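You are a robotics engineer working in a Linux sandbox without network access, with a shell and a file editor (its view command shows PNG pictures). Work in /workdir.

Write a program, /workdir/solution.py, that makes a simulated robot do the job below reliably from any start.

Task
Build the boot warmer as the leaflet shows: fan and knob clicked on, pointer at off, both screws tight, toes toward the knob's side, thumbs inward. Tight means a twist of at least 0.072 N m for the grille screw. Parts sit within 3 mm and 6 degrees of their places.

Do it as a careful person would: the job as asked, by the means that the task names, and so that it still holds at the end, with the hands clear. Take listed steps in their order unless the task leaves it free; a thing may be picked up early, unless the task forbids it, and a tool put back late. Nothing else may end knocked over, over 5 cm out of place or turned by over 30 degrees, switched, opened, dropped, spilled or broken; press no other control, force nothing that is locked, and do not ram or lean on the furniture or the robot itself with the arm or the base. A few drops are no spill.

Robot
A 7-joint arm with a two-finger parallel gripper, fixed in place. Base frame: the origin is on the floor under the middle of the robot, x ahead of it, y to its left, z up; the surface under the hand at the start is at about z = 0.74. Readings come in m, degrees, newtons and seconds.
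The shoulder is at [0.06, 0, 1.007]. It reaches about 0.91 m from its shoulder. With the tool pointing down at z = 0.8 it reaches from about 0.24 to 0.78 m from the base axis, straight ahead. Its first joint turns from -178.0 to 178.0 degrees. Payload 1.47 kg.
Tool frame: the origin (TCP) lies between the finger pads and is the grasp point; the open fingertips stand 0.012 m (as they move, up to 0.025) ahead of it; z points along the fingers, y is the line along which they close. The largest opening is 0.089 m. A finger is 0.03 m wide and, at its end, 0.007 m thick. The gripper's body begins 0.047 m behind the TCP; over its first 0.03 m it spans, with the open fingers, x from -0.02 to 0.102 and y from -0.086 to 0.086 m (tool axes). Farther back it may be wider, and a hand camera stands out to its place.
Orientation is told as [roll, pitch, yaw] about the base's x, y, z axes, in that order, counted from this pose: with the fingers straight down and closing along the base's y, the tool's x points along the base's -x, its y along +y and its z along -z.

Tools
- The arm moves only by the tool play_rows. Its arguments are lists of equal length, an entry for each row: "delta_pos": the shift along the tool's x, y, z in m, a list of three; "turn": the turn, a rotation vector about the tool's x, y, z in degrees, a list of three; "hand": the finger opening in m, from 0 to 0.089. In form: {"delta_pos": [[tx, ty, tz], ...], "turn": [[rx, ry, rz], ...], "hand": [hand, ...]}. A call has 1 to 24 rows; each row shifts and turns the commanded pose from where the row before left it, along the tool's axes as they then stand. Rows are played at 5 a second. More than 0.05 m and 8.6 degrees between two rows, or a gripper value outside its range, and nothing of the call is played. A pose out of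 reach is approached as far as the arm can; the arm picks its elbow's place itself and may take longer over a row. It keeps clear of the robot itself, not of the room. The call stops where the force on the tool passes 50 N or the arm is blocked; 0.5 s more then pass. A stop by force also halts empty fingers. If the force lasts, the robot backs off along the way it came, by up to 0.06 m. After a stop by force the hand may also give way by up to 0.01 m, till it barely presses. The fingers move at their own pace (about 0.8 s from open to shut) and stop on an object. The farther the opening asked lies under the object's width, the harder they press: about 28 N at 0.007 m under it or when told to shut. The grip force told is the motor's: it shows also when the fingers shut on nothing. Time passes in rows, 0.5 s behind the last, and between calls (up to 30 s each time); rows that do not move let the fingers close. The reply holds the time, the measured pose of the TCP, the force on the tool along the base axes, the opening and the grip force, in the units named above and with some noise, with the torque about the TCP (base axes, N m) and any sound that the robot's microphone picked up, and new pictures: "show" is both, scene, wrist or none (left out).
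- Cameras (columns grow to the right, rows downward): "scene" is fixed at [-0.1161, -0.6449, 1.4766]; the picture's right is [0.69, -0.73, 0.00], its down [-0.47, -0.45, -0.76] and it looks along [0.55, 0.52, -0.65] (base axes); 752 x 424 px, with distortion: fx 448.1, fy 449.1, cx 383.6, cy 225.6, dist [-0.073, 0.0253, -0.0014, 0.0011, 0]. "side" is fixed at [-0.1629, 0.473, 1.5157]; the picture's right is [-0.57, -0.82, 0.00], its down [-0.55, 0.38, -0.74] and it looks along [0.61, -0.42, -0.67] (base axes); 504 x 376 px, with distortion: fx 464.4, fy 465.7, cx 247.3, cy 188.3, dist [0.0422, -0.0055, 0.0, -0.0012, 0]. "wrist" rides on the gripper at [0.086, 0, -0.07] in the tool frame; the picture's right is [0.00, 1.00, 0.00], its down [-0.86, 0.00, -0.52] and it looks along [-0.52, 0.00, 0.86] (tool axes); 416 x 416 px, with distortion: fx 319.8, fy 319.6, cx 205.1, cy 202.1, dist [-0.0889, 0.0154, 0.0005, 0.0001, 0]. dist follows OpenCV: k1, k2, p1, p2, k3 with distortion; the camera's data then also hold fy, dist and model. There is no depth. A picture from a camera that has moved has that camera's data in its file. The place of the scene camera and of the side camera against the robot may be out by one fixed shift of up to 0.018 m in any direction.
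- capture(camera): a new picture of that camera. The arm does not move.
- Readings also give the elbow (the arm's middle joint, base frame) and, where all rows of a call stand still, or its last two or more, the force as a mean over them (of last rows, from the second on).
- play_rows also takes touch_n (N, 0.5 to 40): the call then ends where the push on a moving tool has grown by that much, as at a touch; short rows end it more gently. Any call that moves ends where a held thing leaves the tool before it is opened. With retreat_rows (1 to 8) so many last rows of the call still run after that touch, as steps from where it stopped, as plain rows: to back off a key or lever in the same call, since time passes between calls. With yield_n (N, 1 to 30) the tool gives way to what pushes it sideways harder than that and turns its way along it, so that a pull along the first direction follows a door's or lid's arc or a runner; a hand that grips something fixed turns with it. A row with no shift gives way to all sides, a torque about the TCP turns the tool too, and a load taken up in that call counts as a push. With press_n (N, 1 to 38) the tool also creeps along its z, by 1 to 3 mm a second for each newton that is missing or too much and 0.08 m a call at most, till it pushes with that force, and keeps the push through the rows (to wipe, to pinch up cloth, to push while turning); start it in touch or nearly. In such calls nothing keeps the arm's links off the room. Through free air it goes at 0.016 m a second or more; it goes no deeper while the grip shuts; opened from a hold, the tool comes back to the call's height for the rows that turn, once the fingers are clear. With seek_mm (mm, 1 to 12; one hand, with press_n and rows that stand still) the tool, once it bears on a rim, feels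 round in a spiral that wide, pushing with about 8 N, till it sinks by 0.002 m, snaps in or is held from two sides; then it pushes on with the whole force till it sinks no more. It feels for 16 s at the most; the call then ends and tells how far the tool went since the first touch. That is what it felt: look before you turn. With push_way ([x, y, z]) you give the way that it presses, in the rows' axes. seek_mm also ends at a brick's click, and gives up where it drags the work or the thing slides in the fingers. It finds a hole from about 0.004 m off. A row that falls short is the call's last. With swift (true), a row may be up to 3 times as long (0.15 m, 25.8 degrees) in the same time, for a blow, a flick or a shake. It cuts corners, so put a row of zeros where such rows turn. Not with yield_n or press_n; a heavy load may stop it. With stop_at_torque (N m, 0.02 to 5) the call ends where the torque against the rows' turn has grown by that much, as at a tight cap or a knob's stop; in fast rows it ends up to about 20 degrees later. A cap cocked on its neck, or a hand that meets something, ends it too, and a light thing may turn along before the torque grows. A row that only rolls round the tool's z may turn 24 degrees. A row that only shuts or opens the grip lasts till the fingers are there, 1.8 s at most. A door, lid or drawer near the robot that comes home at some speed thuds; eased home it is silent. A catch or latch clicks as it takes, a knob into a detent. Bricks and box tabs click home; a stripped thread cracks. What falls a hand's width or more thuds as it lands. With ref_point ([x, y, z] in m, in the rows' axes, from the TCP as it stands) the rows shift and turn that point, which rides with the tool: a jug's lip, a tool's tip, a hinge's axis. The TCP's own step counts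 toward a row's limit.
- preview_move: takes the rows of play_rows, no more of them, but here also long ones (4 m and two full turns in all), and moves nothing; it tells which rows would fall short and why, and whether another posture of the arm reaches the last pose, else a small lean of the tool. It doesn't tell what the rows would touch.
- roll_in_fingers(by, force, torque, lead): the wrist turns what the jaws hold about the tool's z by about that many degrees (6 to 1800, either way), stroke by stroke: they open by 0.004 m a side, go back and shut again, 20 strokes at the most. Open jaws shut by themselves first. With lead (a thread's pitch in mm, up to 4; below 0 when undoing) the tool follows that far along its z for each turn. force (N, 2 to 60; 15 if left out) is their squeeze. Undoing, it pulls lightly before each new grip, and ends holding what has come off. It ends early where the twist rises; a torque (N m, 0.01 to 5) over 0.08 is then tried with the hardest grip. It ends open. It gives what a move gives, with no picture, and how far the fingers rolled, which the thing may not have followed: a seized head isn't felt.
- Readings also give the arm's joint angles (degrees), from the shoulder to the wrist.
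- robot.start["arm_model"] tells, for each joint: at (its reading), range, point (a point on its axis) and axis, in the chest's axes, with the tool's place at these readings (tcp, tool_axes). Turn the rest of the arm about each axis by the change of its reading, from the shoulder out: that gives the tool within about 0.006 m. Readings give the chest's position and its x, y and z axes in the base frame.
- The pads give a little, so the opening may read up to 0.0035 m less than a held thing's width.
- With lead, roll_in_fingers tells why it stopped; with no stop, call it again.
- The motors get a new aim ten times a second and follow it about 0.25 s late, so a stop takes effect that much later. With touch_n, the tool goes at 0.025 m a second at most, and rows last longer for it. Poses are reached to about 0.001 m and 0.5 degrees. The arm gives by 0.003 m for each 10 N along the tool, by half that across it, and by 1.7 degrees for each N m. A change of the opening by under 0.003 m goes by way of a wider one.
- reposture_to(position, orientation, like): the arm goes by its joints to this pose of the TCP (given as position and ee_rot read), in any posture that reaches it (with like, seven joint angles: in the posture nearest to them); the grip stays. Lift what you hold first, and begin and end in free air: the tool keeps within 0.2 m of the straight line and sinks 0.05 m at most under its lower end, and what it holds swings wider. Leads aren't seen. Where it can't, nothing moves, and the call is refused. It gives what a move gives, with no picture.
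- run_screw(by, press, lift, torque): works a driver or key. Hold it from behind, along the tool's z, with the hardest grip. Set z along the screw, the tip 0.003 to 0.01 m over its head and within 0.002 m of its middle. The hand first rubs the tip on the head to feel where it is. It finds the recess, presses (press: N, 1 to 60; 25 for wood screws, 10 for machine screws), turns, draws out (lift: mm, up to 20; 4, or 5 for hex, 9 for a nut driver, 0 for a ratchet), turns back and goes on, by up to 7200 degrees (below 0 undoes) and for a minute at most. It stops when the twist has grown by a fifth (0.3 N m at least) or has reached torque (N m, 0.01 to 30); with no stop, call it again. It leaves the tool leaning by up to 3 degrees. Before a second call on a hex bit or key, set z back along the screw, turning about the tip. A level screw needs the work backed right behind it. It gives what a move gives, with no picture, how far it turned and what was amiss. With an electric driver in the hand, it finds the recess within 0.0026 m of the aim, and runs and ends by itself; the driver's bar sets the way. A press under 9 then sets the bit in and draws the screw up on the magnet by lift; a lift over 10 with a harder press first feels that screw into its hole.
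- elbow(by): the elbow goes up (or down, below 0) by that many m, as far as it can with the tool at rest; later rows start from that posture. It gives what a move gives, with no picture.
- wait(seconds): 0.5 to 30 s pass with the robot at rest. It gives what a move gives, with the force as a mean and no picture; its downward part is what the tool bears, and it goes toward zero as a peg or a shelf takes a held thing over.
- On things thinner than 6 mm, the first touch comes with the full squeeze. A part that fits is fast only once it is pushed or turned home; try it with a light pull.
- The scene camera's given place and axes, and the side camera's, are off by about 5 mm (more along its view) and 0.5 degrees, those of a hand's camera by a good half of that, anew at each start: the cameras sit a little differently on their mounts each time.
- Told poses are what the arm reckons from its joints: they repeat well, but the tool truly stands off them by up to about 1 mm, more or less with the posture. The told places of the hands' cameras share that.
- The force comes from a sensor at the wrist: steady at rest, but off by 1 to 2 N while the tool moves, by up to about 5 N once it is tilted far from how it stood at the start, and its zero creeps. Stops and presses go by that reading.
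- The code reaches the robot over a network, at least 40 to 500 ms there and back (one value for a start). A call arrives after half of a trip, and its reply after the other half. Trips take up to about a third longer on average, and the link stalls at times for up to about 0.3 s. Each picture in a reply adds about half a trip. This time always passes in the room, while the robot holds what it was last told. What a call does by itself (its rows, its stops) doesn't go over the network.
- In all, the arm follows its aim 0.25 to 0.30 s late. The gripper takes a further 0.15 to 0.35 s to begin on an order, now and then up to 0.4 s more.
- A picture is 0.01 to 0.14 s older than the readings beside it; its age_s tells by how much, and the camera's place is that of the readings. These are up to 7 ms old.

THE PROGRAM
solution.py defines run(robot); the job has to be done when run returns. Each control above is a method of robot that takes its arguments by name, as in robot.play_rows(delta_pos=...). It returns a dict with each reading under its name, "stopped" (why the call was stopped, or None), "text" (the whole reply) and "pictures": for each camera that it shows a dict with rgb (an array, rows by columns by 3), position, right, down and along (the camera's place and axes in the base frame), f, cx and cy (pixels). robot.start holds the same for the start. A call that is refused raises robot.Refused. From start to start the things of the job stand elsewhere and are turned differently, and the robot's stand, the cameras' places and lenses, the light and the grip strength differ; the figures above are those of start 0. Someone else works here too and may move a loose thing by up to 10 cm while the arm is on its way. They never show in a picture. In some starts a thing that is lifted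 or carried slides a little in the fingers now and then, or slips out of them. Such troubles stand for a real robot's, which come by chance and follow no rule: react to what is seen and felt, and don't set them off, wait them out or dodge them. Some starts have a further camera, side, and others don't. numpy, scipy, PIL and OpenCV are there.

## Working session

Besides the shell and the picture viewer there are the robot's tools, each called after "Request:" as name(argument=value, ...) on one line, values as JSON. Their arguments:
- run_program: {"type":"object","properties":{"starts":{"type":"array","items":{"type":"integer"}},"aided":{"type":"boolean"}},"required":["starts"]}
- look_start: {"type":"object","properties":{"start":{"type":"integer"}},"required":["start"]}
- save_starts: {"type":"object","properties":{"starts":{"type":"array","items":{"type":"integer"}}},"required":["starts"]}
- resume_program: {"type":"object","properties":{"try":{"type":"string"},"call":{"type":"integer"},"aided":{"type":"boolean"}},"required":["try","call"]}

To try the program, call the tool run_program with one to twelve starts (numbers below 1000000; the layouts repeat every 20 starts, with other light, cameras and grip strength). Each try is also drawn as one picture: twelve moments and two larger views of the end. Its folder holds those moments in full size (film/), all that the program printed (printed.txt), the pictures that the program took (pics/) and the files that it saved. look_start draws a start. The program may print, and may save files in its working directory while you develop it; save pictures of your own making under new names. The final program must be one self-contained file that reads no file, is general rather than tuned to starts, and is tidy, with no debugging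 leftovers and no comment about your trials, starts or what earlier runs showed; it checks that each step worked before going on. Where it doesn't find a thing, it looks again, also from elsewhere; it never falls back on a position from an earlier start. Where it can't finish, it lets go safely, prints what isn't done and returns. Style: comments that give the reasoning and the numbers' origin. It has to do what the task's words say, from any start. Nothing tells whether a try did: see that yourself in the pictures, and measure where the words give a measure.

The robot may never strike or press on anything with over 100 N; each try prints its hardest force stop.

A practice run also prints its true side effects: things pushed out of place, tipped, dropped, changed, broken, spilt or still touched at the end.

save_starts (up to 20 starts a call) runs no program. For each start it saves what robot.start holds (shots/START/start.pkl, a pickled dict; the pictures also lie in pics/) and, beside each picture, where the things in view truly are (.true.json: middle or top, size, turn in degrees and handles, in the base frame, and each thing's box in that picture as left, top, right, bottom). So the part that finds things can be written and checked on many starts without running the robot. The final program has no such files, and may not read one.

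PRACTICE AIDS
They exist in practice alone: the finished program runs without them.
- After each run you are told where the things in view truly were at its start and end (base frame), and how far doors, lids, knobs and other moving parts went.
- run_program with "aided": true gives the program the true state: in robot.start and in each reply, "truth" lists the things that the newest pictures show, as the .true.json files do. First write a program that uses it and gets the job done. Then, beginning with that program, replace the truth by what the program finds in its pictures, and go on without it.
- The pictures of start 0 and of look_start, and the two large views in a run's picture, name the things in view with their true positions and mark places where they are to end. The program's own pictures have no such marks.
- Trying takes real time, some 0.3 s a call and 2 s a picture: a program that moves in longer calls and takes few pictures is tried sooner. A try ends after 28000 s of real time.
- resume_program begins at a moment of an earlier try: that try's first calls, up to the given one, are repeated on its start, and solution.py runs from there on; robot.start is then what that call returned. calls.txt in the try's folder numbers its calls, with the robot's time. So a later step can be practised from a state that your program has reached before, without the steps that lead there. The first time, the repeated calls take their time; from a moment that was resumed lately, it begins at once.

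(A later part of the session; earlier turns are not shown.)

```bash
cd /workdir; cat src/j_job.py
```

```text
# ---------------------------------------------------------------- the job

# Where a part meets the rim instead of going in, it is tried beside that. The mates' chamfers catch it
# within 1.4 mm. Offsets are along the pads and across them in mm, and about the upright in degrees.
RETRIES = [(0, 0, 0), (1.8, 0, 0), (-1.8, 0, 0), (0, 1.8, 0), (0, -1.8, 0), (0, 0, 4), (0, 0, -4), (3.6, 0, 0), (-3.6, 0, 0),
           (1.8, 1.8, 0), (-1.8, -1.8, 0), (1.8, -1.8, 0), (-1.8, 1.8, 0)]
HANDLE, GRIP_BEHIND = 33 * MM, 50 * MM  # the driver's width where it is held, and how far behind its neck that is
THREAD = 5.3 * MM  # how far a screw goes down from standing on its thread
TWIST = 0.2  # N m: nearly three times the 0.072 asked for, as the wrist's reading is good to about 0.03


def driver_hold(lean, grip):
    """The driver's pose in the tool frame, when the middle of its handle is so far ahead of the TCP."""
    return pose(grip * UP, rotation([0, lean, 0])) @ pose(GRIP_BEHIND * UP)


def levered(tip, yaw, tilt, slope, pivot):
    """The tool pose for a driver whose tip is at a point and which points toward yaw and down by slope,
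    when its handle turns between the pads about pivot (in the tool frame)."""
    axes, slope = tool_axes(yaw, tilt), np.radians(slope)
    along = spin(yaw)[:3, 0] * np.cos(slope) - UP * np.sin(slope)
    return pose(tip - (SHAFT + GRIP_BEHIND) * along - axes @ pivot, axes)


class Job(Handling):

    def __init__(self, robot):
        super().__init__(robot)
        self.seats = leaflet_steps()
        self.base_is_known = True
        self.loose_screws = [seat for seat in self.seats if seat.kind is SCREW]

    def attempt(self, step, *arguments, times=10):
        """Does a step, and again after each setback."""
        self.planner.tried, self.visited = [], []
        for attempt in range(times):
            try:
                if attempt:
                    self.recover()
                return step(*arguments)
            except self.setbacks as setback:
                print(f"setback: {setback}")
        raise Setback("too many setbacks")

    def build(self):
        self.survey()
        for seat in self.seats:
            if seat.kind is KNOB:
                self.attempt(self.tighten_screws, times=20)
                self.attempt(self.tidy)
            self.attempt(self.fit_part, seat)
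            print(f"fitted: {seat.kind.name}")
        self.rise_to_survey()

    def loose(self, kind):
        """The loose things of a kind; if none is known, they are looked for."""
        if all(thing.fitted for thing in self.bench.of(kind)):
            self.look_everywhere([kind])
        found = [thing for thing in self.bench.of(kind) if not thing.fitted]
        if not found:
            raise Setback(f"no {kind.name} was found")
        return found

    def check_base(self, picture, reaches):
        """Finds the base afresh, since it stands loose and the arm's errors change with its posture."""
        others = self.bench.shapes(but=[self.bench.base])
        if self.held:
            others.append((self.held.kind.shape, picture.tool @ self.hold))
        frame, share = fit(BASE.shape, self.bench.base.frame, [picture], LEVEL, reaches, others)
        if share > 0.22:
            self.bench.move_base(frame)
        return share > 0.22

    def look_at_base(self):
        """A picture from above the base, which has to be there."""
        picture = self.arm.look()
        self.base_is_known = self.check_base(picture, (10, 6, 4, 3, 2))
        if not self.base_is_known:
            raise Setback("the base was not where it had been")
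        return picture

    def find_base_again(self):
        self.rise_to_survey()
        pictures = self.views(overview(azimuth(self.bench.base.frame[:3, 3])))
        frame, share = find_base(pictures)
        if share < 0.22:
            raise Setback("the base was not found")
        self.bench.move_base(frame)
        self.base_is_known = True

    # -- parts

    def plan(self, seat, things, ignore=()):
        best = NO_WAY
        for thing in things:
            best = self.planner.to_seat(thing, seat, ignore, best)
        return best

    def fit_part(self, seat):
        if not seat.thing:
            self.bring(seat)
        self.check_seated(seat)

    def prepare(self, seat):
        """Clears the base, stands a part up and makes room for it, as far as is needed. Gives the way to the seat."""
        for _ in range(6):
            strays = sorted(self.bench.strays(), key=lambda thing: thing.kind is seat.kind)
            things = strays or self.loose(seat.kind)
            standing = [thing for thing in things if not thing.fallen]
            if strays and (len(strays) > 1 or strays[0].kind is not seat.kind):
                self.shift(strays[0])
            elif (way := self.plan(seat, standing)).grasp:
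                return way
            elif not standing:
                self.stand_up(things[len(self.planner.tried) // 4 % len(things)])
            elif not self.clear_way(lambda ignore: self.plan(seat, standing, ignore).grasp,
                                    [thing.frame for thing in standing] + [self.bench.base.frame @ seat.frame]):
                thing = standing[len(self.planner.tried) % len(standing)]
                self.shift(thing, lambda stand_in: self.planner.to_seat(stand_in, seat, [thing]).cost)
        raise Setback(f"no way was found to fit the {seat.kind.name}")

    def bring(self, seat):
        way = self.prepare(seat)
        goal = inverse(self.bench.base.frame) @ way.goal
        self.take(way)
        self.insert(seat, goal, way.short)
        seat.thing = self.let_go(3 * MM)
        seat.thing.frame, seat.thing.fitted = self.bench.base.frame @ goal, True
        self.go(raised(self.arm.aim, 0.045), stride=0.015)
        self.rise()

    def find_mouth(self, seat, picture):
        """How far the mate's opening lies from its due place: the grille and the tubes have about 1.5 mm of play."""
        if seat.mouth:
            due, held = self.bench.base.frame @ seat.frame, [(self.held.kind.shape, picture.tool @ self.hold)]
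            found, share = fit(seat.mouth, due, [picture], LEVEL[:2], (4, 3, 2), held)
            if share > 0.6 and apart(found, due) < 2.5 * MM:
                return found[:3, 3] - due[:3, 3]
        return np.zeros(3)

    def insert(self, seat, goal, short):
        """Takes the held part to its seat; goal is its pose there, in the base's frame."""
        def tool(above, offset=(0, 0, 0)):
            frame = self.bench.base.frame @ goal
            across = unit((frame @ inverse(self.hold))[:3, 1] * [1, 1, 0])
            by = MM * (offset[0] * np.cross(across, UP) + offset[1] * across) + above * UP
            return shifted(frame, by) @ spin(offset[2]) @ inverse(self.hold)

        self.travel(tool(seat.depth + 0.012))
        picture = self.look_at_base()
        self.check_hold(picture)
        mouth = self.find_mouth(seat, picture)
        self.go(tool(seat.depth + 0.014))
        for offset in np.array(RETRIES) * (0.6 if seat.kind is SCREW else 1):
            picture = self.arm.look()
            self.check_hold(picture)
            self.check_base(picture, (4, 3, 2))
            rim = shifted(tool(seat.depth, offset), mouth)
            if self.enter(seat, rim) and self.press_home(seat, tool(0, offset), short):
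                return
            self.go(raised(self.arm.aim, rim[2, 3] + 0.011 - self.arm.aim[2, 3]), stride=0.01)
        raise Setback(f"the {seat.kind.name} did not go in")

    def enter(self, seat, rim):
        """Lowers the part a little way past its mate's rim. Tells whether it got past.

        The joints stick by up to 1 mm, so the way down is in steps that each make up for the last one's error.
        At 5 mm a second, the arm's lag adds only 4 N to a touch, which does not yet tilt the part in the fingers.
        """
        for above in (8, 5, 2.5):
            self.go(raised(rim, above * MM))
            self.arm.aim = self.arm.tool
        entered = any(self.arm.move(raised(rim, -2.5 * MM), touch=force, stride=MM) for force in seat.forces[:2])
        self.check_grip()
        return entered

    def press_home(self, seat, home, short):
        """Pushes the part down by touch, with more force where it rubs or has to click. Tells whether it went in."""
        if seat.mouth:  # the part takes its loose mate along to where both belong
            self.arm.move(raised(home, self.arm.aim[2, 3] - home[2, 3]), touch=3, stride=MM)
        self.arm.heard = ""
        for force in seat.forces:
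            self.arm.move(raised(home, short or -(2 + force / 3) * MM), touch=force, stride=(1 if seat.kind is SCREW else 3.5) * MM)
            self.check_grip()
            left = self.arm.tool[2, 3] - home[2, 3] - short
            if "snap" in self.arm.heard if seat.clicks else left < 1.5 * MM:
                break
            if force > 3 and left > seat.depth - short - 4 * MM:
                return False
        self.arm.settle()
        if seat.clicks:  # where the sound was missed, a light pull does not lift the part
            return "snap" in self.arm.heard or left < 2.5 * MM and not self.arm.move(raised(self.arm.aim, 5 * MM), touch=4, stride=MM)
        if seat.kind is SCREW and left < 4 * MM:  # a screw that has tipped over comes as low, but does not resist sideways
            there = self.arm.aim
            caught = not self.arm.move(shifted(there, 4 * MM * self.bench.base.frame[:3, 0]), touch=1.5, stride=0.6 * MM)
            self.go(there)
            return caught
        return left < 4 * MM  # the part may hang lower in the fingers than was seen

    def sitting(self, thing):
        """How high over its place a fitted thing shows, or None if it does not show there at all.

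        The first picture is from where the hand is. Where that leaves a doubt, more are taken from other sides.
        """
        heights, curves = np.arange(-2, 100 if thing.kind is COLLAR else 32) * MM, []
        for picture in itertools.chain([self.arm.look()], self.side_views(thing.middle, (0.2, 0.26, 0.34), (-10, 0, 15), [thing])):
            self.check_base(picture, (6, 4, 3, 2))
            if picture.shows(carry(thing.frame, thing.kind.shape.skin)).mean() > 0.6:
                others = [(other.kind.body, other.frame) for other in self.bench.all(but=[thing])]
                curves.append([borne_out(thing.kind.shape, raised(thing.frame, height), [picture], others) for height in heights])
                shares = np.mean(curves, 0)
                if shares.max() > 0.45 and heights[shares.argmax()] < 2.5 * MM:
                    break
        if not curves or shares.max() < 0.3:
            return None
        return heights[shares.argmax()] if shares.max() > 1.2 * shares[heights < 2.5 * MM].max() else 0.0

    def check_seated(self, seat):
        """A part that is seen off its seat counts as loose again. One that is seen nowhere is where it was felt to go."""
        thing, height = seat.thing, self.sitting(seat.thing)
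        if height is None:
            self.bench.things.remove(thing)
            self.look_around(thing.middle, [thing.kind])
            if thing.kind in self.bench.missing():
                self.bench.things.append(thing)
                print(f"the {thing.kind.name} was felt to go in, but could not be seen there")
                return
        if height != 0:
            seat.thing, thing.fitted, thing.frame = None, False, raised(thing.frame, height or 0)
            raise Setback(f"the {thing.kind.name} did not stay in its place")

    # -- screws

    def driver_grasp(self, driver, ignore=()):
        """From above, across the handle, with the tool's x toward the tip and the fingertips 6 mm over the bench.

        The handle is round, so the hand may lean away from what stands close by. None if there is no room.
        """
        space, middle = Space(self.bench.all(but=[driver, *ignore])), carry(driver.frame, -GRIP_BEHIND * UP)
        for roll in (0, 6, -6, 12, -12):
            axes = tool_axes(heading(driver.frame[:3, 2])) @ rotation([roll, 0, 0])
            tool = pose(middle - axes[:, 2] * (tip_depth(HANDLE) - (10 - abs(roll) / 4) * MM), axes)
            grasp = Grasp(HANDLE, inverse(tool) @ driver.frame, 0)
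            if self.planner.pick_room(grasp, driver.frame, space) > 1.5 * MM:
                return grasp
        return None

    def in_socket(self, outward, height, share):
        """The tool's pose with the driver's tip at a boot socket, so far outward and so high (mm), and a share of the
        way from square to the fingers to along them.

        At first the tool leans 47 degrees toward the tip, so that the handle stays clear of the base.
        """
        base = self.bench.base.frame
        tip = carry(base, np.array([-outward, BOOT_SOCKETS[0][1], height]) * MM)
        return levered(tip, heading(-base[:3, 0]), -47 * (1 - share), 50 + 40 * share, 14.5 * MM * UP)

    def lay_down(self, home, pivot):
        """The tool's poses while the driver's tip rests on the bench and the handle is lowered."""
        tip, yaw = [*carry(home, SHAFT * UP)[:2], TABLE + MM], heading(home[:3, 2])
        return [levered(tip, yaw, 45 * (1 - share), 45 - 38 * share, pivot) for share in np.linspace(0, 1, 11)]

    def driver_home(self, home, ignore=()):
        """The place nearest the driver's own where the hand has room to lay it down and open, or None."""
        space, aside = Space(self.bench.all(but=ignore)), unit(np.cross(UP, home[:3, 2]))
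        for across, along in sorted(itertools.product((0, 12, -12, 24, -24), (0, 20, -20)), key=np.linalg.norm):
            place = shifted(home, MM * (across * aside + along * np.cross(aside, UP)))
            poses, body = self.lay_down(place, 20 * MM * UP), carry(place, DRIVER.shape.skin)
            if (self.bench.top.distance(body).max() < -0.01 or across == along == 0) and space.room(body + 5 * MM * UP) > 3 * MM \
                    and all(space.hand_room(tool, HANDLE + 0.01) > 2 * MM for tool in poses):
                return place
        return None

    def driver_has_room(self, driver, ignore=()):
        space = Space(self.bench.all(but=[driver, *ignore]))
        return self.driver_grasp(driver, ignore) and self.driver_home(self.homes[DRIVER], [driver, *ignore]) is not None \
            and all(space.hand_room(self.in_socket(110, -18, share), HANDLE) > 3 * MM for share in np.linspace(0, 1, 11))

    def follow_driver(self):
        """Finds how the driver leans, to some 5 degrees, and how it has slid, by its yellow neck; its steel is too faint."""
        picture = self.arm.look()
        mask = np.ones_like(picture.clear)

        def match(state):
            return colour_match(DRIVER, picture.tool @ driver_hold(*state), [picture], [mask])

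        rough = max(itertools.product(range(-20, 105, 4), (4 * MM, 12 * MM, 20 * MM)), key=match)
        best = max(itertools.product(rough[0] + np.arange(-4, 4.1), rough[1] + np.arange(-6, 6.1, 2) * MM), key=match)
        if match(best) < 0.3:
            raise Setback("the screwdriver was not seen in the hand")
        self.hold = driver_hold(*best)
        return best

    def take_driver(self):
        driver = self.loose(DRIVER)[0]
        if DRIVER not in self.handled:
            self.homes[DRIVER] = driver.frame
        if not self.driver_has_room(driver):
            self.clear_way(lambda ignore: self.driver_has_room(driver, ignore), [driver.frame, self.bench.base.frame])
        grasp = self.driver_grasp(driver)
        if not grasp:
            self.drag(driver)
            raise Setback("the hand had no room at the screwdriver")
        self.take(Transfer(0, driver, grasp))
        self.arm.grip(0)
        self.held_opening = self.arm.opening

    def set_driver_straight(self):
        """Levers the driver round between the pads till it points along the fingers.

        Its tip goes into a boot socket, whose walls are 71.6 and 112.4 mm from the base's middle, and the hand swings
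        over it. It ends against the outer wall, 1.2 mm farther than the shaft allows, since it springs back by that.
        """
        def tip_at(outward, height):
            tool, point = self.in_socket(outward, height, 1 - slant), np.array([-outward, BOOT_SOCKETS[0][1], height]) * MM
            return shifted(tool, carry(self.bench.base.frame, point) - carry(tool @ self.hold, SHAFT * UP))

        slant = np.clip(np.degrees(np.arctan2(self.hold[0, 2], self.hold[2, 2])) / 87, 0, 1)
        self.travel(tip_at(92 - 26 * slant, 46))
        self.look_at_base()
        self.go(tip_at(92 - 26 * slant, 46))
        self.go(tip_at(92 + 14 * slant, -16), touch=4)
        if slant < 0.1:
            self.go(self.in_socket(66, -18, 1))
        for share in np.linspace(1 - slant, 1, 2 + int(9 * slant))[1:]:
            self.go(self.in_socket(110.8, -18, share))
        self.go(self.in_socket(98, -18, 1))
        self.go(raised(self.arm.aim, 0.06))
        lean, grip = self.follow_driver()
        if abs(lean) > 12:
            raise Setback("the screwdriver did not come straight")
        self.hold = driver_hold(0, grip)

    def drive(self, seat):
        """Runs a screw down with the upright driver till the wrist reads the twist, twice in a row."""
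        def over(height):
            point = carry(self.bench.base.frame, [*seat.frame[:2, 3], height])
            return pose(point + (self.hold[2, 3] + SHAFT) * UP, tool_axes(azimuth(point)))

        self.travel(over(0.04))
        self.go(over(0.04))
        self.look_at_base()
        self.go(over(0.024))
        if self.arm.move(over(-0.004), touch=2, stride=1.5 * MM):
            raise Setback("the screwdriver did not meet the screw's head")
        self.go(raised(self.arm.aim, 6 * MM))
        tight = 0
        for _ in range(10):
            self.arm.note(self.robot.run_screw(by=3000, press=6, lift=4, torque=TWIST))
            self.arm.aim, reply = self.arm.tool, self.arm.reply
            self.check_grip()
            seat.turned += reply["turned"]
            tight = tight + 1 if "twist" in str(reply["stopped"]) else 0
            if tight > 1 and reply["turned"] < 90 or reply["stopped"] and not tight:
                break
        # The driver has leant over a little meanwhile; its tip is at the screw.
        tip = carry(inverse(self.arm.tool) @ self.bench.base.frame, [*seat.frame[:2, 3], 0.01])
        self.hold = driver_hold(np.degrees(tip[0] / (SHAFT + GRIP_BEHIND)), self.hold[2, 3] - GRIP_BEHIND)
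        self.go(raised(self.arm.aim, 0.02))
        if tight < 2:
            raise Setback(f"a screw did not come tight ({reply['stopped']})")
        # The thread takes some six turns. A stop much sooner may be the bit wedged beside the head, so it has to repeat.
        if seat.turned < 1000:
            seat.turned = np.inf
            raise Setback("a screw came tight too soon")

    def put_driver_back(self):
        self.rise()
        home = self.driver_home(self.homes[DRIVER])
        if home is None:
            raise Setback("the screwdriver's place is taken")
        first, *arc = self.lay_down(home, self.follow_driver()[1] * UP)
        self.travel(raised(first, 0.02))
        self.go(raised(first, 0.02))
        self.arm.move(raised(first, -6 * MM), touch=1.5, stride=3 * MM)
        for tool in arc:
            self.go(tool)
        self.arm.move(raised(self.arm.aim, -0.012), touch=3, stride=3 * MM)
        self.let_go(5 * MM).frame = home
        self.rise()

    def recover(self):
        """The driver is kept in the hand after a setback, unless it has been lost or the base has to be looked for."""
        if self.held and self.held.kind is DRIVER and self.grips():
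            self.rise()
            if not self.base_is_known:
                self.put_driver_back()
        else:
            super().recover()
        if not self.base_is_known:
            self.find_base_again()

    def tighten_screws(self):
        if self.loose_screws and not self.held:
            self.take_driver()
        while self.loose_screws:
            self.set_driver_straight()
            self.drive(self.loose_screws[0])
            screw = self.loose_screws.pop(0).thing
            screw.frame = raised(screw.frame, -THREAD)
            print("tightened: screw")
        if self.held:
            self.put_driver_back()

    def tidy(self):
        """Checks that the driver lies where it lay, well within the 50 mm and 30 degrees allowed, or puts it there."""
        driver, home = self.loose(DRIVER)[0], self.homes[DRIVER]
        grasp = self.driver_grasp(driver)
        if grasp:
            self.arm.grip(grasp.opening)
            self.travel(backed(grasp.tool(driver.frame), LOOK))
            self.review(driver)
        if np.linalg.norm(driver.middle - carry(home, DRIVER.shape.middle)) > 0.04 or angle_between(driver.frame[:3, 2], home[:3, 2]) > 20:
            self.take_driver()
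            self.set_down(home)
            raise Setback("the screwdriver had come to lie off its place")

    def give_up(self):
        """Leaves what is held on the bench, and tells what is not done."""
        for _ in range(3 if self.planner else 0):
            try:
                self.recover()
                if self.held:
                    self.put_driver_back()
                self.rise_to_survey()
                break
            except self.setbacks as setback:
                print(f"setback: {setback}")
        steps = [f"fit a {seat.kind.name}" for seat in self.seats if not seat.thing] + ["tighten a screw"] * len(self.loose_screws)
        print("not done: " + (", ".join(steps) or "the last checks"))


def run(robot):
    job = Job(robot)
    try:
        job.build()
    except job.setbacks as setback:
        print(f"stopped: {setback}")
        job.give_up()
```

```bash
cd /workdir; cat src/g_plan.py src/h_steps.py
```

```text
# ---------------------------------------------------------------- room, grasps and paths

FAR = 0.03  # more room than this makes no difference
SQUEEZE = 9 * MM  # asked this far under a thing's width, the fingers press their hardest


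class Space:
    """The bench top and some things as obstacles."""

    def __init__(self, things):
        solids = [(solid, thing.frame) for thing in things for solid in thing.kind.body.solids]
        self.planes = [solid.planes @ inverse(frame) for solid, frame in solids]
        corners = [carry(frame, solid.corners) for solid, frame in solids]
        self.low, self.high = np.array([c.min(0) for c in corners]), np.array([c.max(0) for c in corners])

    def room(self, points, extra=0.0):
        """The least room that points have, when each needs some extra."""
        least, columns = min(FAR, points[:, 2].min() - extra - TABLE), np.ascontiguousarray(points.T)
        margin = max(least, 0) + extra
        for index in np.flatnonzero(np.all((self.low - margin < columns.max(1)) & (self.high + margin > columns.min(1)), 1)):
            near = np.all((columns > self.low[index, :, None] - margin) & (columns < self.high[index, :, None] + margin), 0)
            if near.any():
                planes = self.planes[index]
                least = min(least, (planes[:, :3] @ columns[:, near] + planes[:, 3:]).max(0).min() - extra)
        return least

    def hand_room(self, tool, opening):
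        return min(self.room(carry(tool, points), extra) for points, extra in hand_points(round(opening / MM)))


class Grasp:
    """A way to hold a thing: hold is the thing's pose in the tool frame. Where the fingertips have to come nearer
    to the bench than can be told by sight, the last of the way down, feel, is gone by touch."""

    def __init__(self, width, hold, cost, feel=0.0):
        self.width, self.hold, self.cost, self.feel = width, hold, cost, feel
        self.gap = 6 * MM  # between each pad and the thing as the hand comes down

    def tool(self, frame):
        return frame @ inverse(self.hold)

    @property
    def opening(self):
        return min(self.width + 2 * self.gap, WIDE_OPEN)


def grasps(kind, frame, floor, firm):
    """Families of grasps on a thing where it rests, the best first. A family shares the tool's direction.

    floor is the least height over the thing's foot that the fingers may come to, or None.
    """
    families, heights = [], carry(frame, kind.shape.corners)[:, 2]
    feel = 2 * MM * (np.ptp(heights) < 10 * MM)
    step = 0.5 if feel else 1.5
    sideways, deep = (MM * grid.ravel() for grid in np.meshgrid(np.arange(-12, 12.1, step), np.arange(-34, 35) * step))
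    for grip, side in itertools.product(kind.grips, (1, -1)):
        closing = side * frame[:3, :3] @ grip.axis
        if abs(closing[2]) > 0.55 or (firm and not grip.firm):
            continue
        steepest = unit(-UP + closing * closing[2])
        centre, tip = grip.face.mean(0), tip_depth(grip.width)
        for tilt in (0, 15, -15, 25, -25, 35, -35, 45, -45, 55, -55) + (63, -63) * (not firm):
            axes = frame[:3, :3].T @ np.stack([np.cross(closing, steepest), closing, steepest], 1) @ rotation([0, tilt, 0])
            face, skin = (grip.face - centre) @ axes, (kind.shape.skin - centre) @ axes
            # Each choice sets the middle of the fingertips' ends sideways and deep from the middle of the face.
            ends = np.stack([sideways, 0 * deep, deep], 1)
            corners = np.array([[x, y * (grip.width / 2 + 0.013), 0] for x in (-PAD_HALF_WIDTH, PAD_HALF_WIDTH) for y in (-1, 1)])
            lowest = centre + (ends[:, None] + corners) @ axes.T
            clearance = carry(frame, lowest)[..., 2].min(1) - heights.min() + feel
            usable = (clearance > 2.4 * MM) & (lowest[..., 2].min(1) > (-1 if floor is None else floor))
            ends, clearance = ends[usable], clearance[usable]
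            across, short = face[:, 0] - ends[:, :1], ends[:, 2:] - face[:, 2]
            touched = (np.abs(across) < PAD_HALF_WIDTH - MM) & (short > 0) & (short < PAD_LENGTH - 4 * MM)
            full = min(1, 2 * PAD_HALF_WIDTH / grip.size[0]) * min(1, 0.036 / grip.size[1])
            cover = np.minimum(touched.mean(1) / full, 1)
            ends, clearance, touched, cover = (values[cover > (0.25 if firm else 0.15)] for values in (ends, clearance, touched, cover))
            patch = touched @ face / touched.sum(1, keepdims=True)
            margin = np.minimum(PAD_HALF_WIDTH - np.abs(patch[:, 0] - ends[:, 0]), ends[:, 2] - patch[:, 2])
            patch = centre + patch @ axes.T
            # Best is much of the pads on the faces, over the thing's axis, low down, and with the tool upright.
            cost = (grip.cost + abs(tilt) / 12 + ramp(abs(tilt), 50, 63) + 4 * (1 - cover) + np.linalg.norm((patch - centre)[:, :2], axis=1) / 0.005
                    + np.abs(ends[:, 0]) / 0.02 + patch[:, 2] / 0.05 + 0.15 * np.maximum(ends[:, 2] - face[:, 2].max(), 0) / MM
                    + ramp(clearance, 5 * MM, 2 * MM) + 6 * ramp(margin, 3 * MM, 0.5 * MM) * (not firm))
            # The thing must miss the palm. Between the fingers it has less room behind the pads, where the links
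            # lean inward to 13 mm from the middle.
            proud, inward = np.abs(skin[:, 1]) > grip.width / 2 + 1.2 * MM, np.abs(skin[:, 1]) > 12 * MM
            deepest = np.where(proud, -2 * MM, np.where(inward, PAD_LENGTH + 8 * MM, tip - PALM - 4 * MM))
            family, kept = [], np.full((1, 3), np.inf)
            for index in [index for index in np.argsort(cost) if firm or margin[index] > 1.5 * MM]:
                end = ends[index]
                between = np.abs(skin[:, 0] - end[0]) < np.where(proud, PAD_HALF_WIDTH + 2 * MM, 0.025)
                if np.abs(kept - end).sum(1).min() > (2 + len(family) / 4) * MM and not np.any(between & (end[2] - skin[:, 2] > deepest)):
                    kept = np.vstack([kept, end])
                    family.append(Grasp(grip.width, inverse(pose(centre + axes @ (end - tip * UP), axes)), cost[index], feel))
                    if len(family) == 16:
                        break
            families += [family] if family else []
    return sorted(families, key=lambda family: family[0].cost)


def backed(tool, by):
    return tool @ pose(-by * UP)


def raised(tool, by):
    return shifted(tool, by * UP)


def tilt_of(tool):
    return angle_between(tool[:3, 2], -UP)


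# A way to take a thing to a goal. It is let go short of the goal by so much; skew is how far the hand is turned
# from square to the thing, which the closing fingers then turn to themselves.
Transfer = collections.namedtuple("Transfer", "cost thing grasp goal short skew", defaults=(None, None, None, 0.0, 0.0))
NO_WAY = Transfer(np.inf)
LOOK = 0.085  # the last look at a thing is from this far behind the grasp


class Planner:
    """Chooses grasps and paths that keep the hand, the arm and what it holds clear of the things on the bench."""

    def __init__(self, chain, bench):
        self.chain, self.bench = chain, bench
        self.tried = []  # the tool's poses in the grasps that this step has tried so far

    def reach_cost(self, tools, space):
        """How awkward the arm is in a run of poses; infinite if it cannot take them in one posture, or has no room."""
        solved = []
        for tool in tools:
            joints = self.chain.solve(tool, solved[-1] if solved else None)
            if joints is None or space.room(self.chain.links(joints), 0.06) < 0.005:
                return np.inf
            solved.append(joints)
        return max(map(strain, solved)) if np.ptp(solved, axis=0).max() < 70 else np.inf

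    @staticmethod
    def pick_room(grasp, frame, space, spare=0.0):
        """The hand's room on its way in and up. Sets the grasp's gap to share the room between both sides of the fingers."""
        tool, best = raised(grasp.tool(frame), grasp.feel), (-np.inf, 0)
        for gap in np.array([6, 4.5, 3]) * MM + spare:
            least = space.hand_room(tool, min(grasp.width + 2 * gap, WIDE_OPEN))
            if least > best[0] + 0.5 * MM:
                best = (least, gap)
            if least > 2.3 * MM or least < -2 * MM:
                break
        least, grasp.gap = best
        for way in [backed(tool, by) for by in (0.015, 0.035, 0.06, LOOK)] + [raised(tool, by) for by in (0.02, 0.05)]:
            if least > 0:
                least = min(least, space.hand_room(way, grasp.opening))
        return least

    @staticmethod
    def lowest(grasp, goal, slack, space):
        """How far above a goal a held thing must be let go for the hand to have room, and that room."""
        tool, opening, short = grasp.tool(goal), grasp.width + 6 * MM, 0.0
        while (least := space.hand_room(raised(tool, short), opening)) < 1.2 * MM and short + 1.2 * MM - least < slack:
            short += max(1.5 * MM - least, MM)
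        for by in (0.02, 0.045, 0.08):
            if least > 0:
                least = min(least, space.hand_room(raised(tool, short + by), opening))
        return short, least

    def transfer(self, thing, goals, slack=0.0, floor=None, firm=True, ignore=(), skew=0.0, best=NO_WAY):
        """The best way to take a thing to one of the goals, if it beats the best so far."""
        space, frame = Space(self.bench.all(but=(thing, *ignore))), turned(thing, skew)
        for family in grasps(thing.kind, frame, floor, firm):
            # No way is free of all faults, so what could be better by less than a sixth is not worked out.
            if family[0].cost >= 0.85 * best.cost:
                break
            tool = family[0].tool(frame)
            ends = [(goal, family[0].tool(goal)) for goal in goals]
            ends = [(goal, end, tilt_of(end) / 15 + 1.5 * ramp(tilt_of(end), 50, 65) + abs(skew) / 5) for goal, end in ends
                    if tilt_of(end) < (56 if firm else 66) and carry(end, HULL)[:, 2].min() + slack > TABLE - 0.015]
            ends = [entry for entry in ends if family[0].cost + entry[2] < 0.85 * best.cost]
            pick_cost = self.reach_cost([tool, backed(tool, LOOK), raised(tool, 0.05)], space) if ends else np.inf
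            pick_cost += 1.5 * sum(length < 0.025 and angle < 20 for length, angle in (gap_between(tool, old) for old in self.tried))
            for goal, end, cost in ends if pick_cost < np.inf else ():
                if family[0].cost + cost + pick_cost >= 0.85 * best.cost or space.hand_room(raised(end, slack), 0) < -0.025:
                    continue
                cost += pick_cost + self.reach_cost([end, raised(end, 0.1)], space)
                for grasp in family:
                    if grasp.cost + cost >= 0.85 * best.cost:
                        break
                    short, place_room = self.lowest(grasp, goal, slack + grasp.feel, space)
                    if place_room > MM and (least := self.pick_room(grasp, frame, space, 0.4 * MM * abs(skew))) > 1.5 * MM \
                            and (not skew or Space([thing]).hand_room(raised(grasp.tool(frame), grasp.feel), grasp.opening) > MM):
                        total = (grasp.cost + cost + short / 0.02 + ramp(place_room, 2.4 * MM, MM)
                                 + 2 * ramp(least, 2.4 * MM, 1.5 * MM) + ramp(grasp.gap, 6 * MM, 3 * MM))
                        if total < best.cost:
                            best = Transfer(total, thing, grasp, goal, short, skew)
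        return best

    def to_seat(self, thing, seat, ignore=(), best=NO_WAY):
        return self.transfer(thing, seat.goals(self.bench.base.frame), seat.slack, seat.floor, ignore=ignore, best=best)

    def free_spots(self, thing, keep_free):
        """Places in easy reach where the bench was seen bare and there is most room, the best first."""
        cells = CHART[::2, ::2][cv2.erode(np.uint8(self.bench.bare), np.ones((9, 9), np.uint8))[::2, ::2] > 0]
        points = np.c_[cells, np.full(len(cells), TABLE + 5 * MM)]
        reach = np.linalg.norm(cells - SHOULDER[:2], axis=1)
        points, reach = points[(reach > 0.3) & (reach < 0.7)], reach[(reach > 0.3) & (reach < 0.7)]
        clear = np.min([other.kind.body.distance(carry(inverse(other.frame), points))
                        for other in self.bench.all(but=[thing]) + keep_free] + [-self.bench.top.distance(points)], 0)
        merit, spots = np.minimum(clear, 0.09) - 0.15 * np.abs(reach - 0.48) - 0.02 * np.linalg.norm(points - thing.middle, axis=1), []
        for index in np.argsort(-merit):
            if clear[index] > thing.kind.shape.radius / 2 + 0.025 and all(np.linalg.norm(points[index] - spot) > 0.07 for spot in spots):
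                spots.append(points[index])
                if len(spots) == 3:
                    break
        return spots

    @staticmethod
    def put_down(thing, attitudes, spot):
        """A thing's poses when it touches the bench at a spot in one of some attitudes, turned any way."""
        shape, frames = thing.kind.shape, []
        for attitude, yaw in itertools.product(attitudes, range(0, 360, 30)):
            axes = rotation([0, 0, azimuth(spot) + yaw]) @ attitude
            frames.append(pose([*(spot - axes @ shape.middle)[:2], TABLE - (shape.corners @ axes[2]).min()], axes))
        return frames

    def to_upright(self, thing, spots, ignore=()):
        """A way to stand a fallen thing at one of some spots, or so nearly that it settles on its foot.

        The hand can turn it by about 110 degrees, so a thing that is upside down may have to be laid on its side first.
        """
        kind = thing.kind
        ends = [np.eye(3)] + [rotation([180, 0, 0])] * kind.reversible
        level_axes = [grip.axis for grip in kind.grips if abs(thing.frame[2, :3] @ grip.axis) < 0.55]
        for lean in [*range(0, kind.settles + 1, 15)] + [75, 90] * bool(thing.lean > 115) if level_axes else ():
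            leans = np.unique(np.round([side * lean * axis for axis in level_axes for side in (1, -1)], 6) + 0.0, axis=0)
            attitudes = [rotation(vector) @ end for vector in leans for end in ends]
            for spot, skew in itertools.product(spots, (0, 12, -12)):
                goals = self.put_down(thing, attitudes, spot)
                way = self.transfer(thing, goals, 6 * MM * (lean > 60), firm=False, ignore=ignore, skew=skew)
                if way.grasp:
                    return way
        return NO_WAY

    def to_bench(self, thing, spots, onward=None, ignore=()):
        """A way to one of some spots, where the thing rests as it does now. onward(stand-in) tells what it would cost
        to go on from there."""
        for spot, skew in itertools.product(spots, (0, 12, -12, 24, -24)):
            left = self.put_down(thing, [thing.frame[:3, :3]], spot)
            while left and (way := self.transfer(thing, left, firm=False, ignore=ignore, skew=skew)).grasp:
                if onward is None or onward(Thing(thing.kind, way.goal)) < np.inf:
                    return way
                left = [goal for goal in left if goal is not way.goal]
        return NO_WAY

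    def to_drag(self, thing):
        """Two poses of the shut fingers on a thing's top, between which they draw it to where it has more room; or None."""
        others, body = self.bench.all(but=[thing]), carry(thing.frame, thing.kind.shape.skin)
        space, top = Space(others), body[body[:, 2] > body[:, 2].max() - 1.5 * MM].mean(0) + tip_depth(0) * UP

        def room_after(step):
            return min(other.kind.body.distance(carry(inverse(other.frame), body + share * step + 3 * MM * UP)).min() + 0.02 * (1 - share)
                       for other in others for share in (0.3, 1)) - 0.1 * abs(np.linalg.norm((top + step - SHOULDER)[:2]) - 0.48)

        for step in sorted((0.04 * spin(way)[:3, 0] for way in range(0, 360, 30)), key=room_after)[:-4:-1]:
            for turn in (0, 180, 90, -90):
                tools = [pose(top + share * step, tool_axes(heading(step) + turn)) for share in (0.15, 1.15)]
                if min(space.hand_room(tool, 0) for tool in tools) > MM and self.reach_cost(tools, space) < np.inf:
                    return tools
        return None

    def has_room(self, space, tool, joints, opening, load, margin):
        """Whether hand, arm and load (points in the tool frame, or None) keep a margin from everything."""
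        return (space.hand_room(tool, opening) > margin and (load is None or space.room(carry(tool, load)) > margin)
                and (joints is None or space.room(self.chain.links(joints), 0.06) > 0))

    def line_is_free(self, space, start, end, opening, load):
        """Whether a straight move away from a tight place has room; the farther on, the more it needs."""
        length, angle = gap_between(start, end)
        return all(self.has_room(space, blend(start, end, share), None, opening, load, min(share * length - 0.02, MM))
                   for share in np.linspace(0, 1, 2 + int(length / 0.015 + angle / 6))[1:])

    def aloft(self, tool, opening, load, joints=None, extra=0.0):
        """Poses above a pose, with their joint angles, that can be reached from it in a straight line; the nearest first.

        In them the hand and its load are above the tallest loose part, wherever that may have been put meanwhile.
        """
        space, own = Space(self.bench.all()), self.chain.solve(tool) if joints is None else joints
        points = np.vstack([points for points, _ in hand_points(round(opening / MM))] + ([] if load is None else [load]))
        needed = max(TABLE + 0.13 + extra - carry(tool, points)[:, 2].min(), 0)
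        inward = unit((SHOULDER - tool[:3, 3]) * [1, 1, 0])
        for rise in needed + np.array([0, 0.05, 0.1, 0.17]):
            # Backing along the fingers keeps the place in the camera's view.
            ways = [backed(tool, -rise / tool[2, 2])] if load is None and tilt_of(tool) < 47 else []
            for above in ways + [shifted(tool, rise * UP + pull * inward) for pull in (0, 0.03, 0.07, 0.12, 0.2)]:
                solved = self.chain.solve(above, own)
                if solved is not None and (own is None or np.abs(solved - own).max() < 80) \
                        and self.has_room(space, above, solved, opening, load, 0.016) \
                        and self.line_is_free(space, tool, above, opening, load):
                    yield above, solved
                    break

    def routes(self, joints, goal, opening, load, extra):
        """Lists of (pose, joints) that lead by the joints to above a goal: straight over, or by poses near the robot."""
        space, start = Space(self.bench.all()), self.chain.forward(joints)[0]

        def is_free(stops):
            angles = [joints] + [stop[1] for stop in stops]
            between = [one + share * (other - one) for one, other in zip(angles, angles[1:])
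                       for share in np.linspace(0, 1, 3 + int(np.abs(other - one).max() / 4))[1:-1]]
            return all(self.has_room(space, self.chain.forward(at)[0], at, opening, load, 0.012) for at in between)

        def near_robot(facing):
            via = pose(SHOULDER + spin(facing)[:3, 0] * 0.42 + 0.1 * UP, tool_axes(facing))
            return via, self.chain.solve(via)

        first, last, ends = azimuth(start[:3, 3]), azimuth(goal[:3, 3]), []
        for end in self.aloft(goal, opening, load, extra=extra):
            ends.append(end)
            if is_free([end]):
                yield [end]
        for vias in ([near_robot((first + last) / 2)], [near_robot(first), near_robot(last)]):
            yield from (vias + [end] for end in ends if is_free(vias + [end]))
# ---------------------------------------------------------------- the leaflet's steps

class Seat:
    """A part's place on the base, in mm from the middle of its top: where the foot ends up and where it first meets
    its mate, which way it is turned, and by how much it may drop home where the hand cannot follow it."""

    def __init__(self, kind, at, foot, entry, yaw=0, slack=0, floor=None, clicks=False, mouth=None):
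        self.kind, self.frame = kind, spin(yaw, np.array([*at, foot]) * MM)
        self.depth, self.slack, self.clicks = (entry - foot) * MM, slack * MM, clicks
        self.floor = None if floor is None else floor * MM  # the fingers must stay so high over the foot
        self.mouth = None if mouth is None else Mark(mouth(entry - foot), 1)  # the dark opening of a mate that has play
        self.forces = (1.5, 2) if kind is SCREW else (3, 7, 12, 20)  # N; a screw, held by its round head, tips easily
        self.thing, self.turned = None, 0.0

    def goals(self, base):
        same = twins(SCREW if self.kind is FAN else self.kind)  # the fan may go on at any turn
        return [base @ self.frame @ twin for twin in same]


def leaflet_steps():
    """The seats in the leaflet's order. A screw's seat is where it stands on its thread, before it is turned."""
    wide, narrow = functools.partial(oblong, 33.2, 23.2), functools.partial(oblong, 18.2, 12.2)
    return [Seat(FAN, POCKET, -35, -22, clicks=True), Seat(FILTER, POCKET, -8, 0, floor=9.2), Seat(GRILLE, POCKET, 0, 8),
            *[Seat(SCREW, at, -6.7, 4, floor=12.5, mouth=functools.partial(circle, 6.2)) for at in SCREW_HOLES],
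            Seat(KNOB, KNOB_SHAFT, 0, 12, clicks=True),  # its pointer is then toward -x, where OFF is printed
            *[Seat(POD, at, -31, 0, slack=12, floor=21) for at in BOOT_SOCKETS],
            *[Seat(BOOT_TUBE, at, -19, 0, floor=21) for at in BOOT_SOCKETS],
            *[Seat(COLLAR, at, 0, 91, slack=26, mouth=wide) for at in BOOT_SOCKETS],
            *[Seat(BOOT, at, 72, 91, mouth=wide) for at in BOOT_SOCKETS],
            *[Seat(GLOVE_TUBE, at, -22, 0, floor=24) for at in GLOVE_SOCKETS],
            *[Seat(GLOVE, at, 27, 43, yaw, mouth=narrow) for at, yaw in zip(GLOVE_SOCKETS, (0, 180))]]
```

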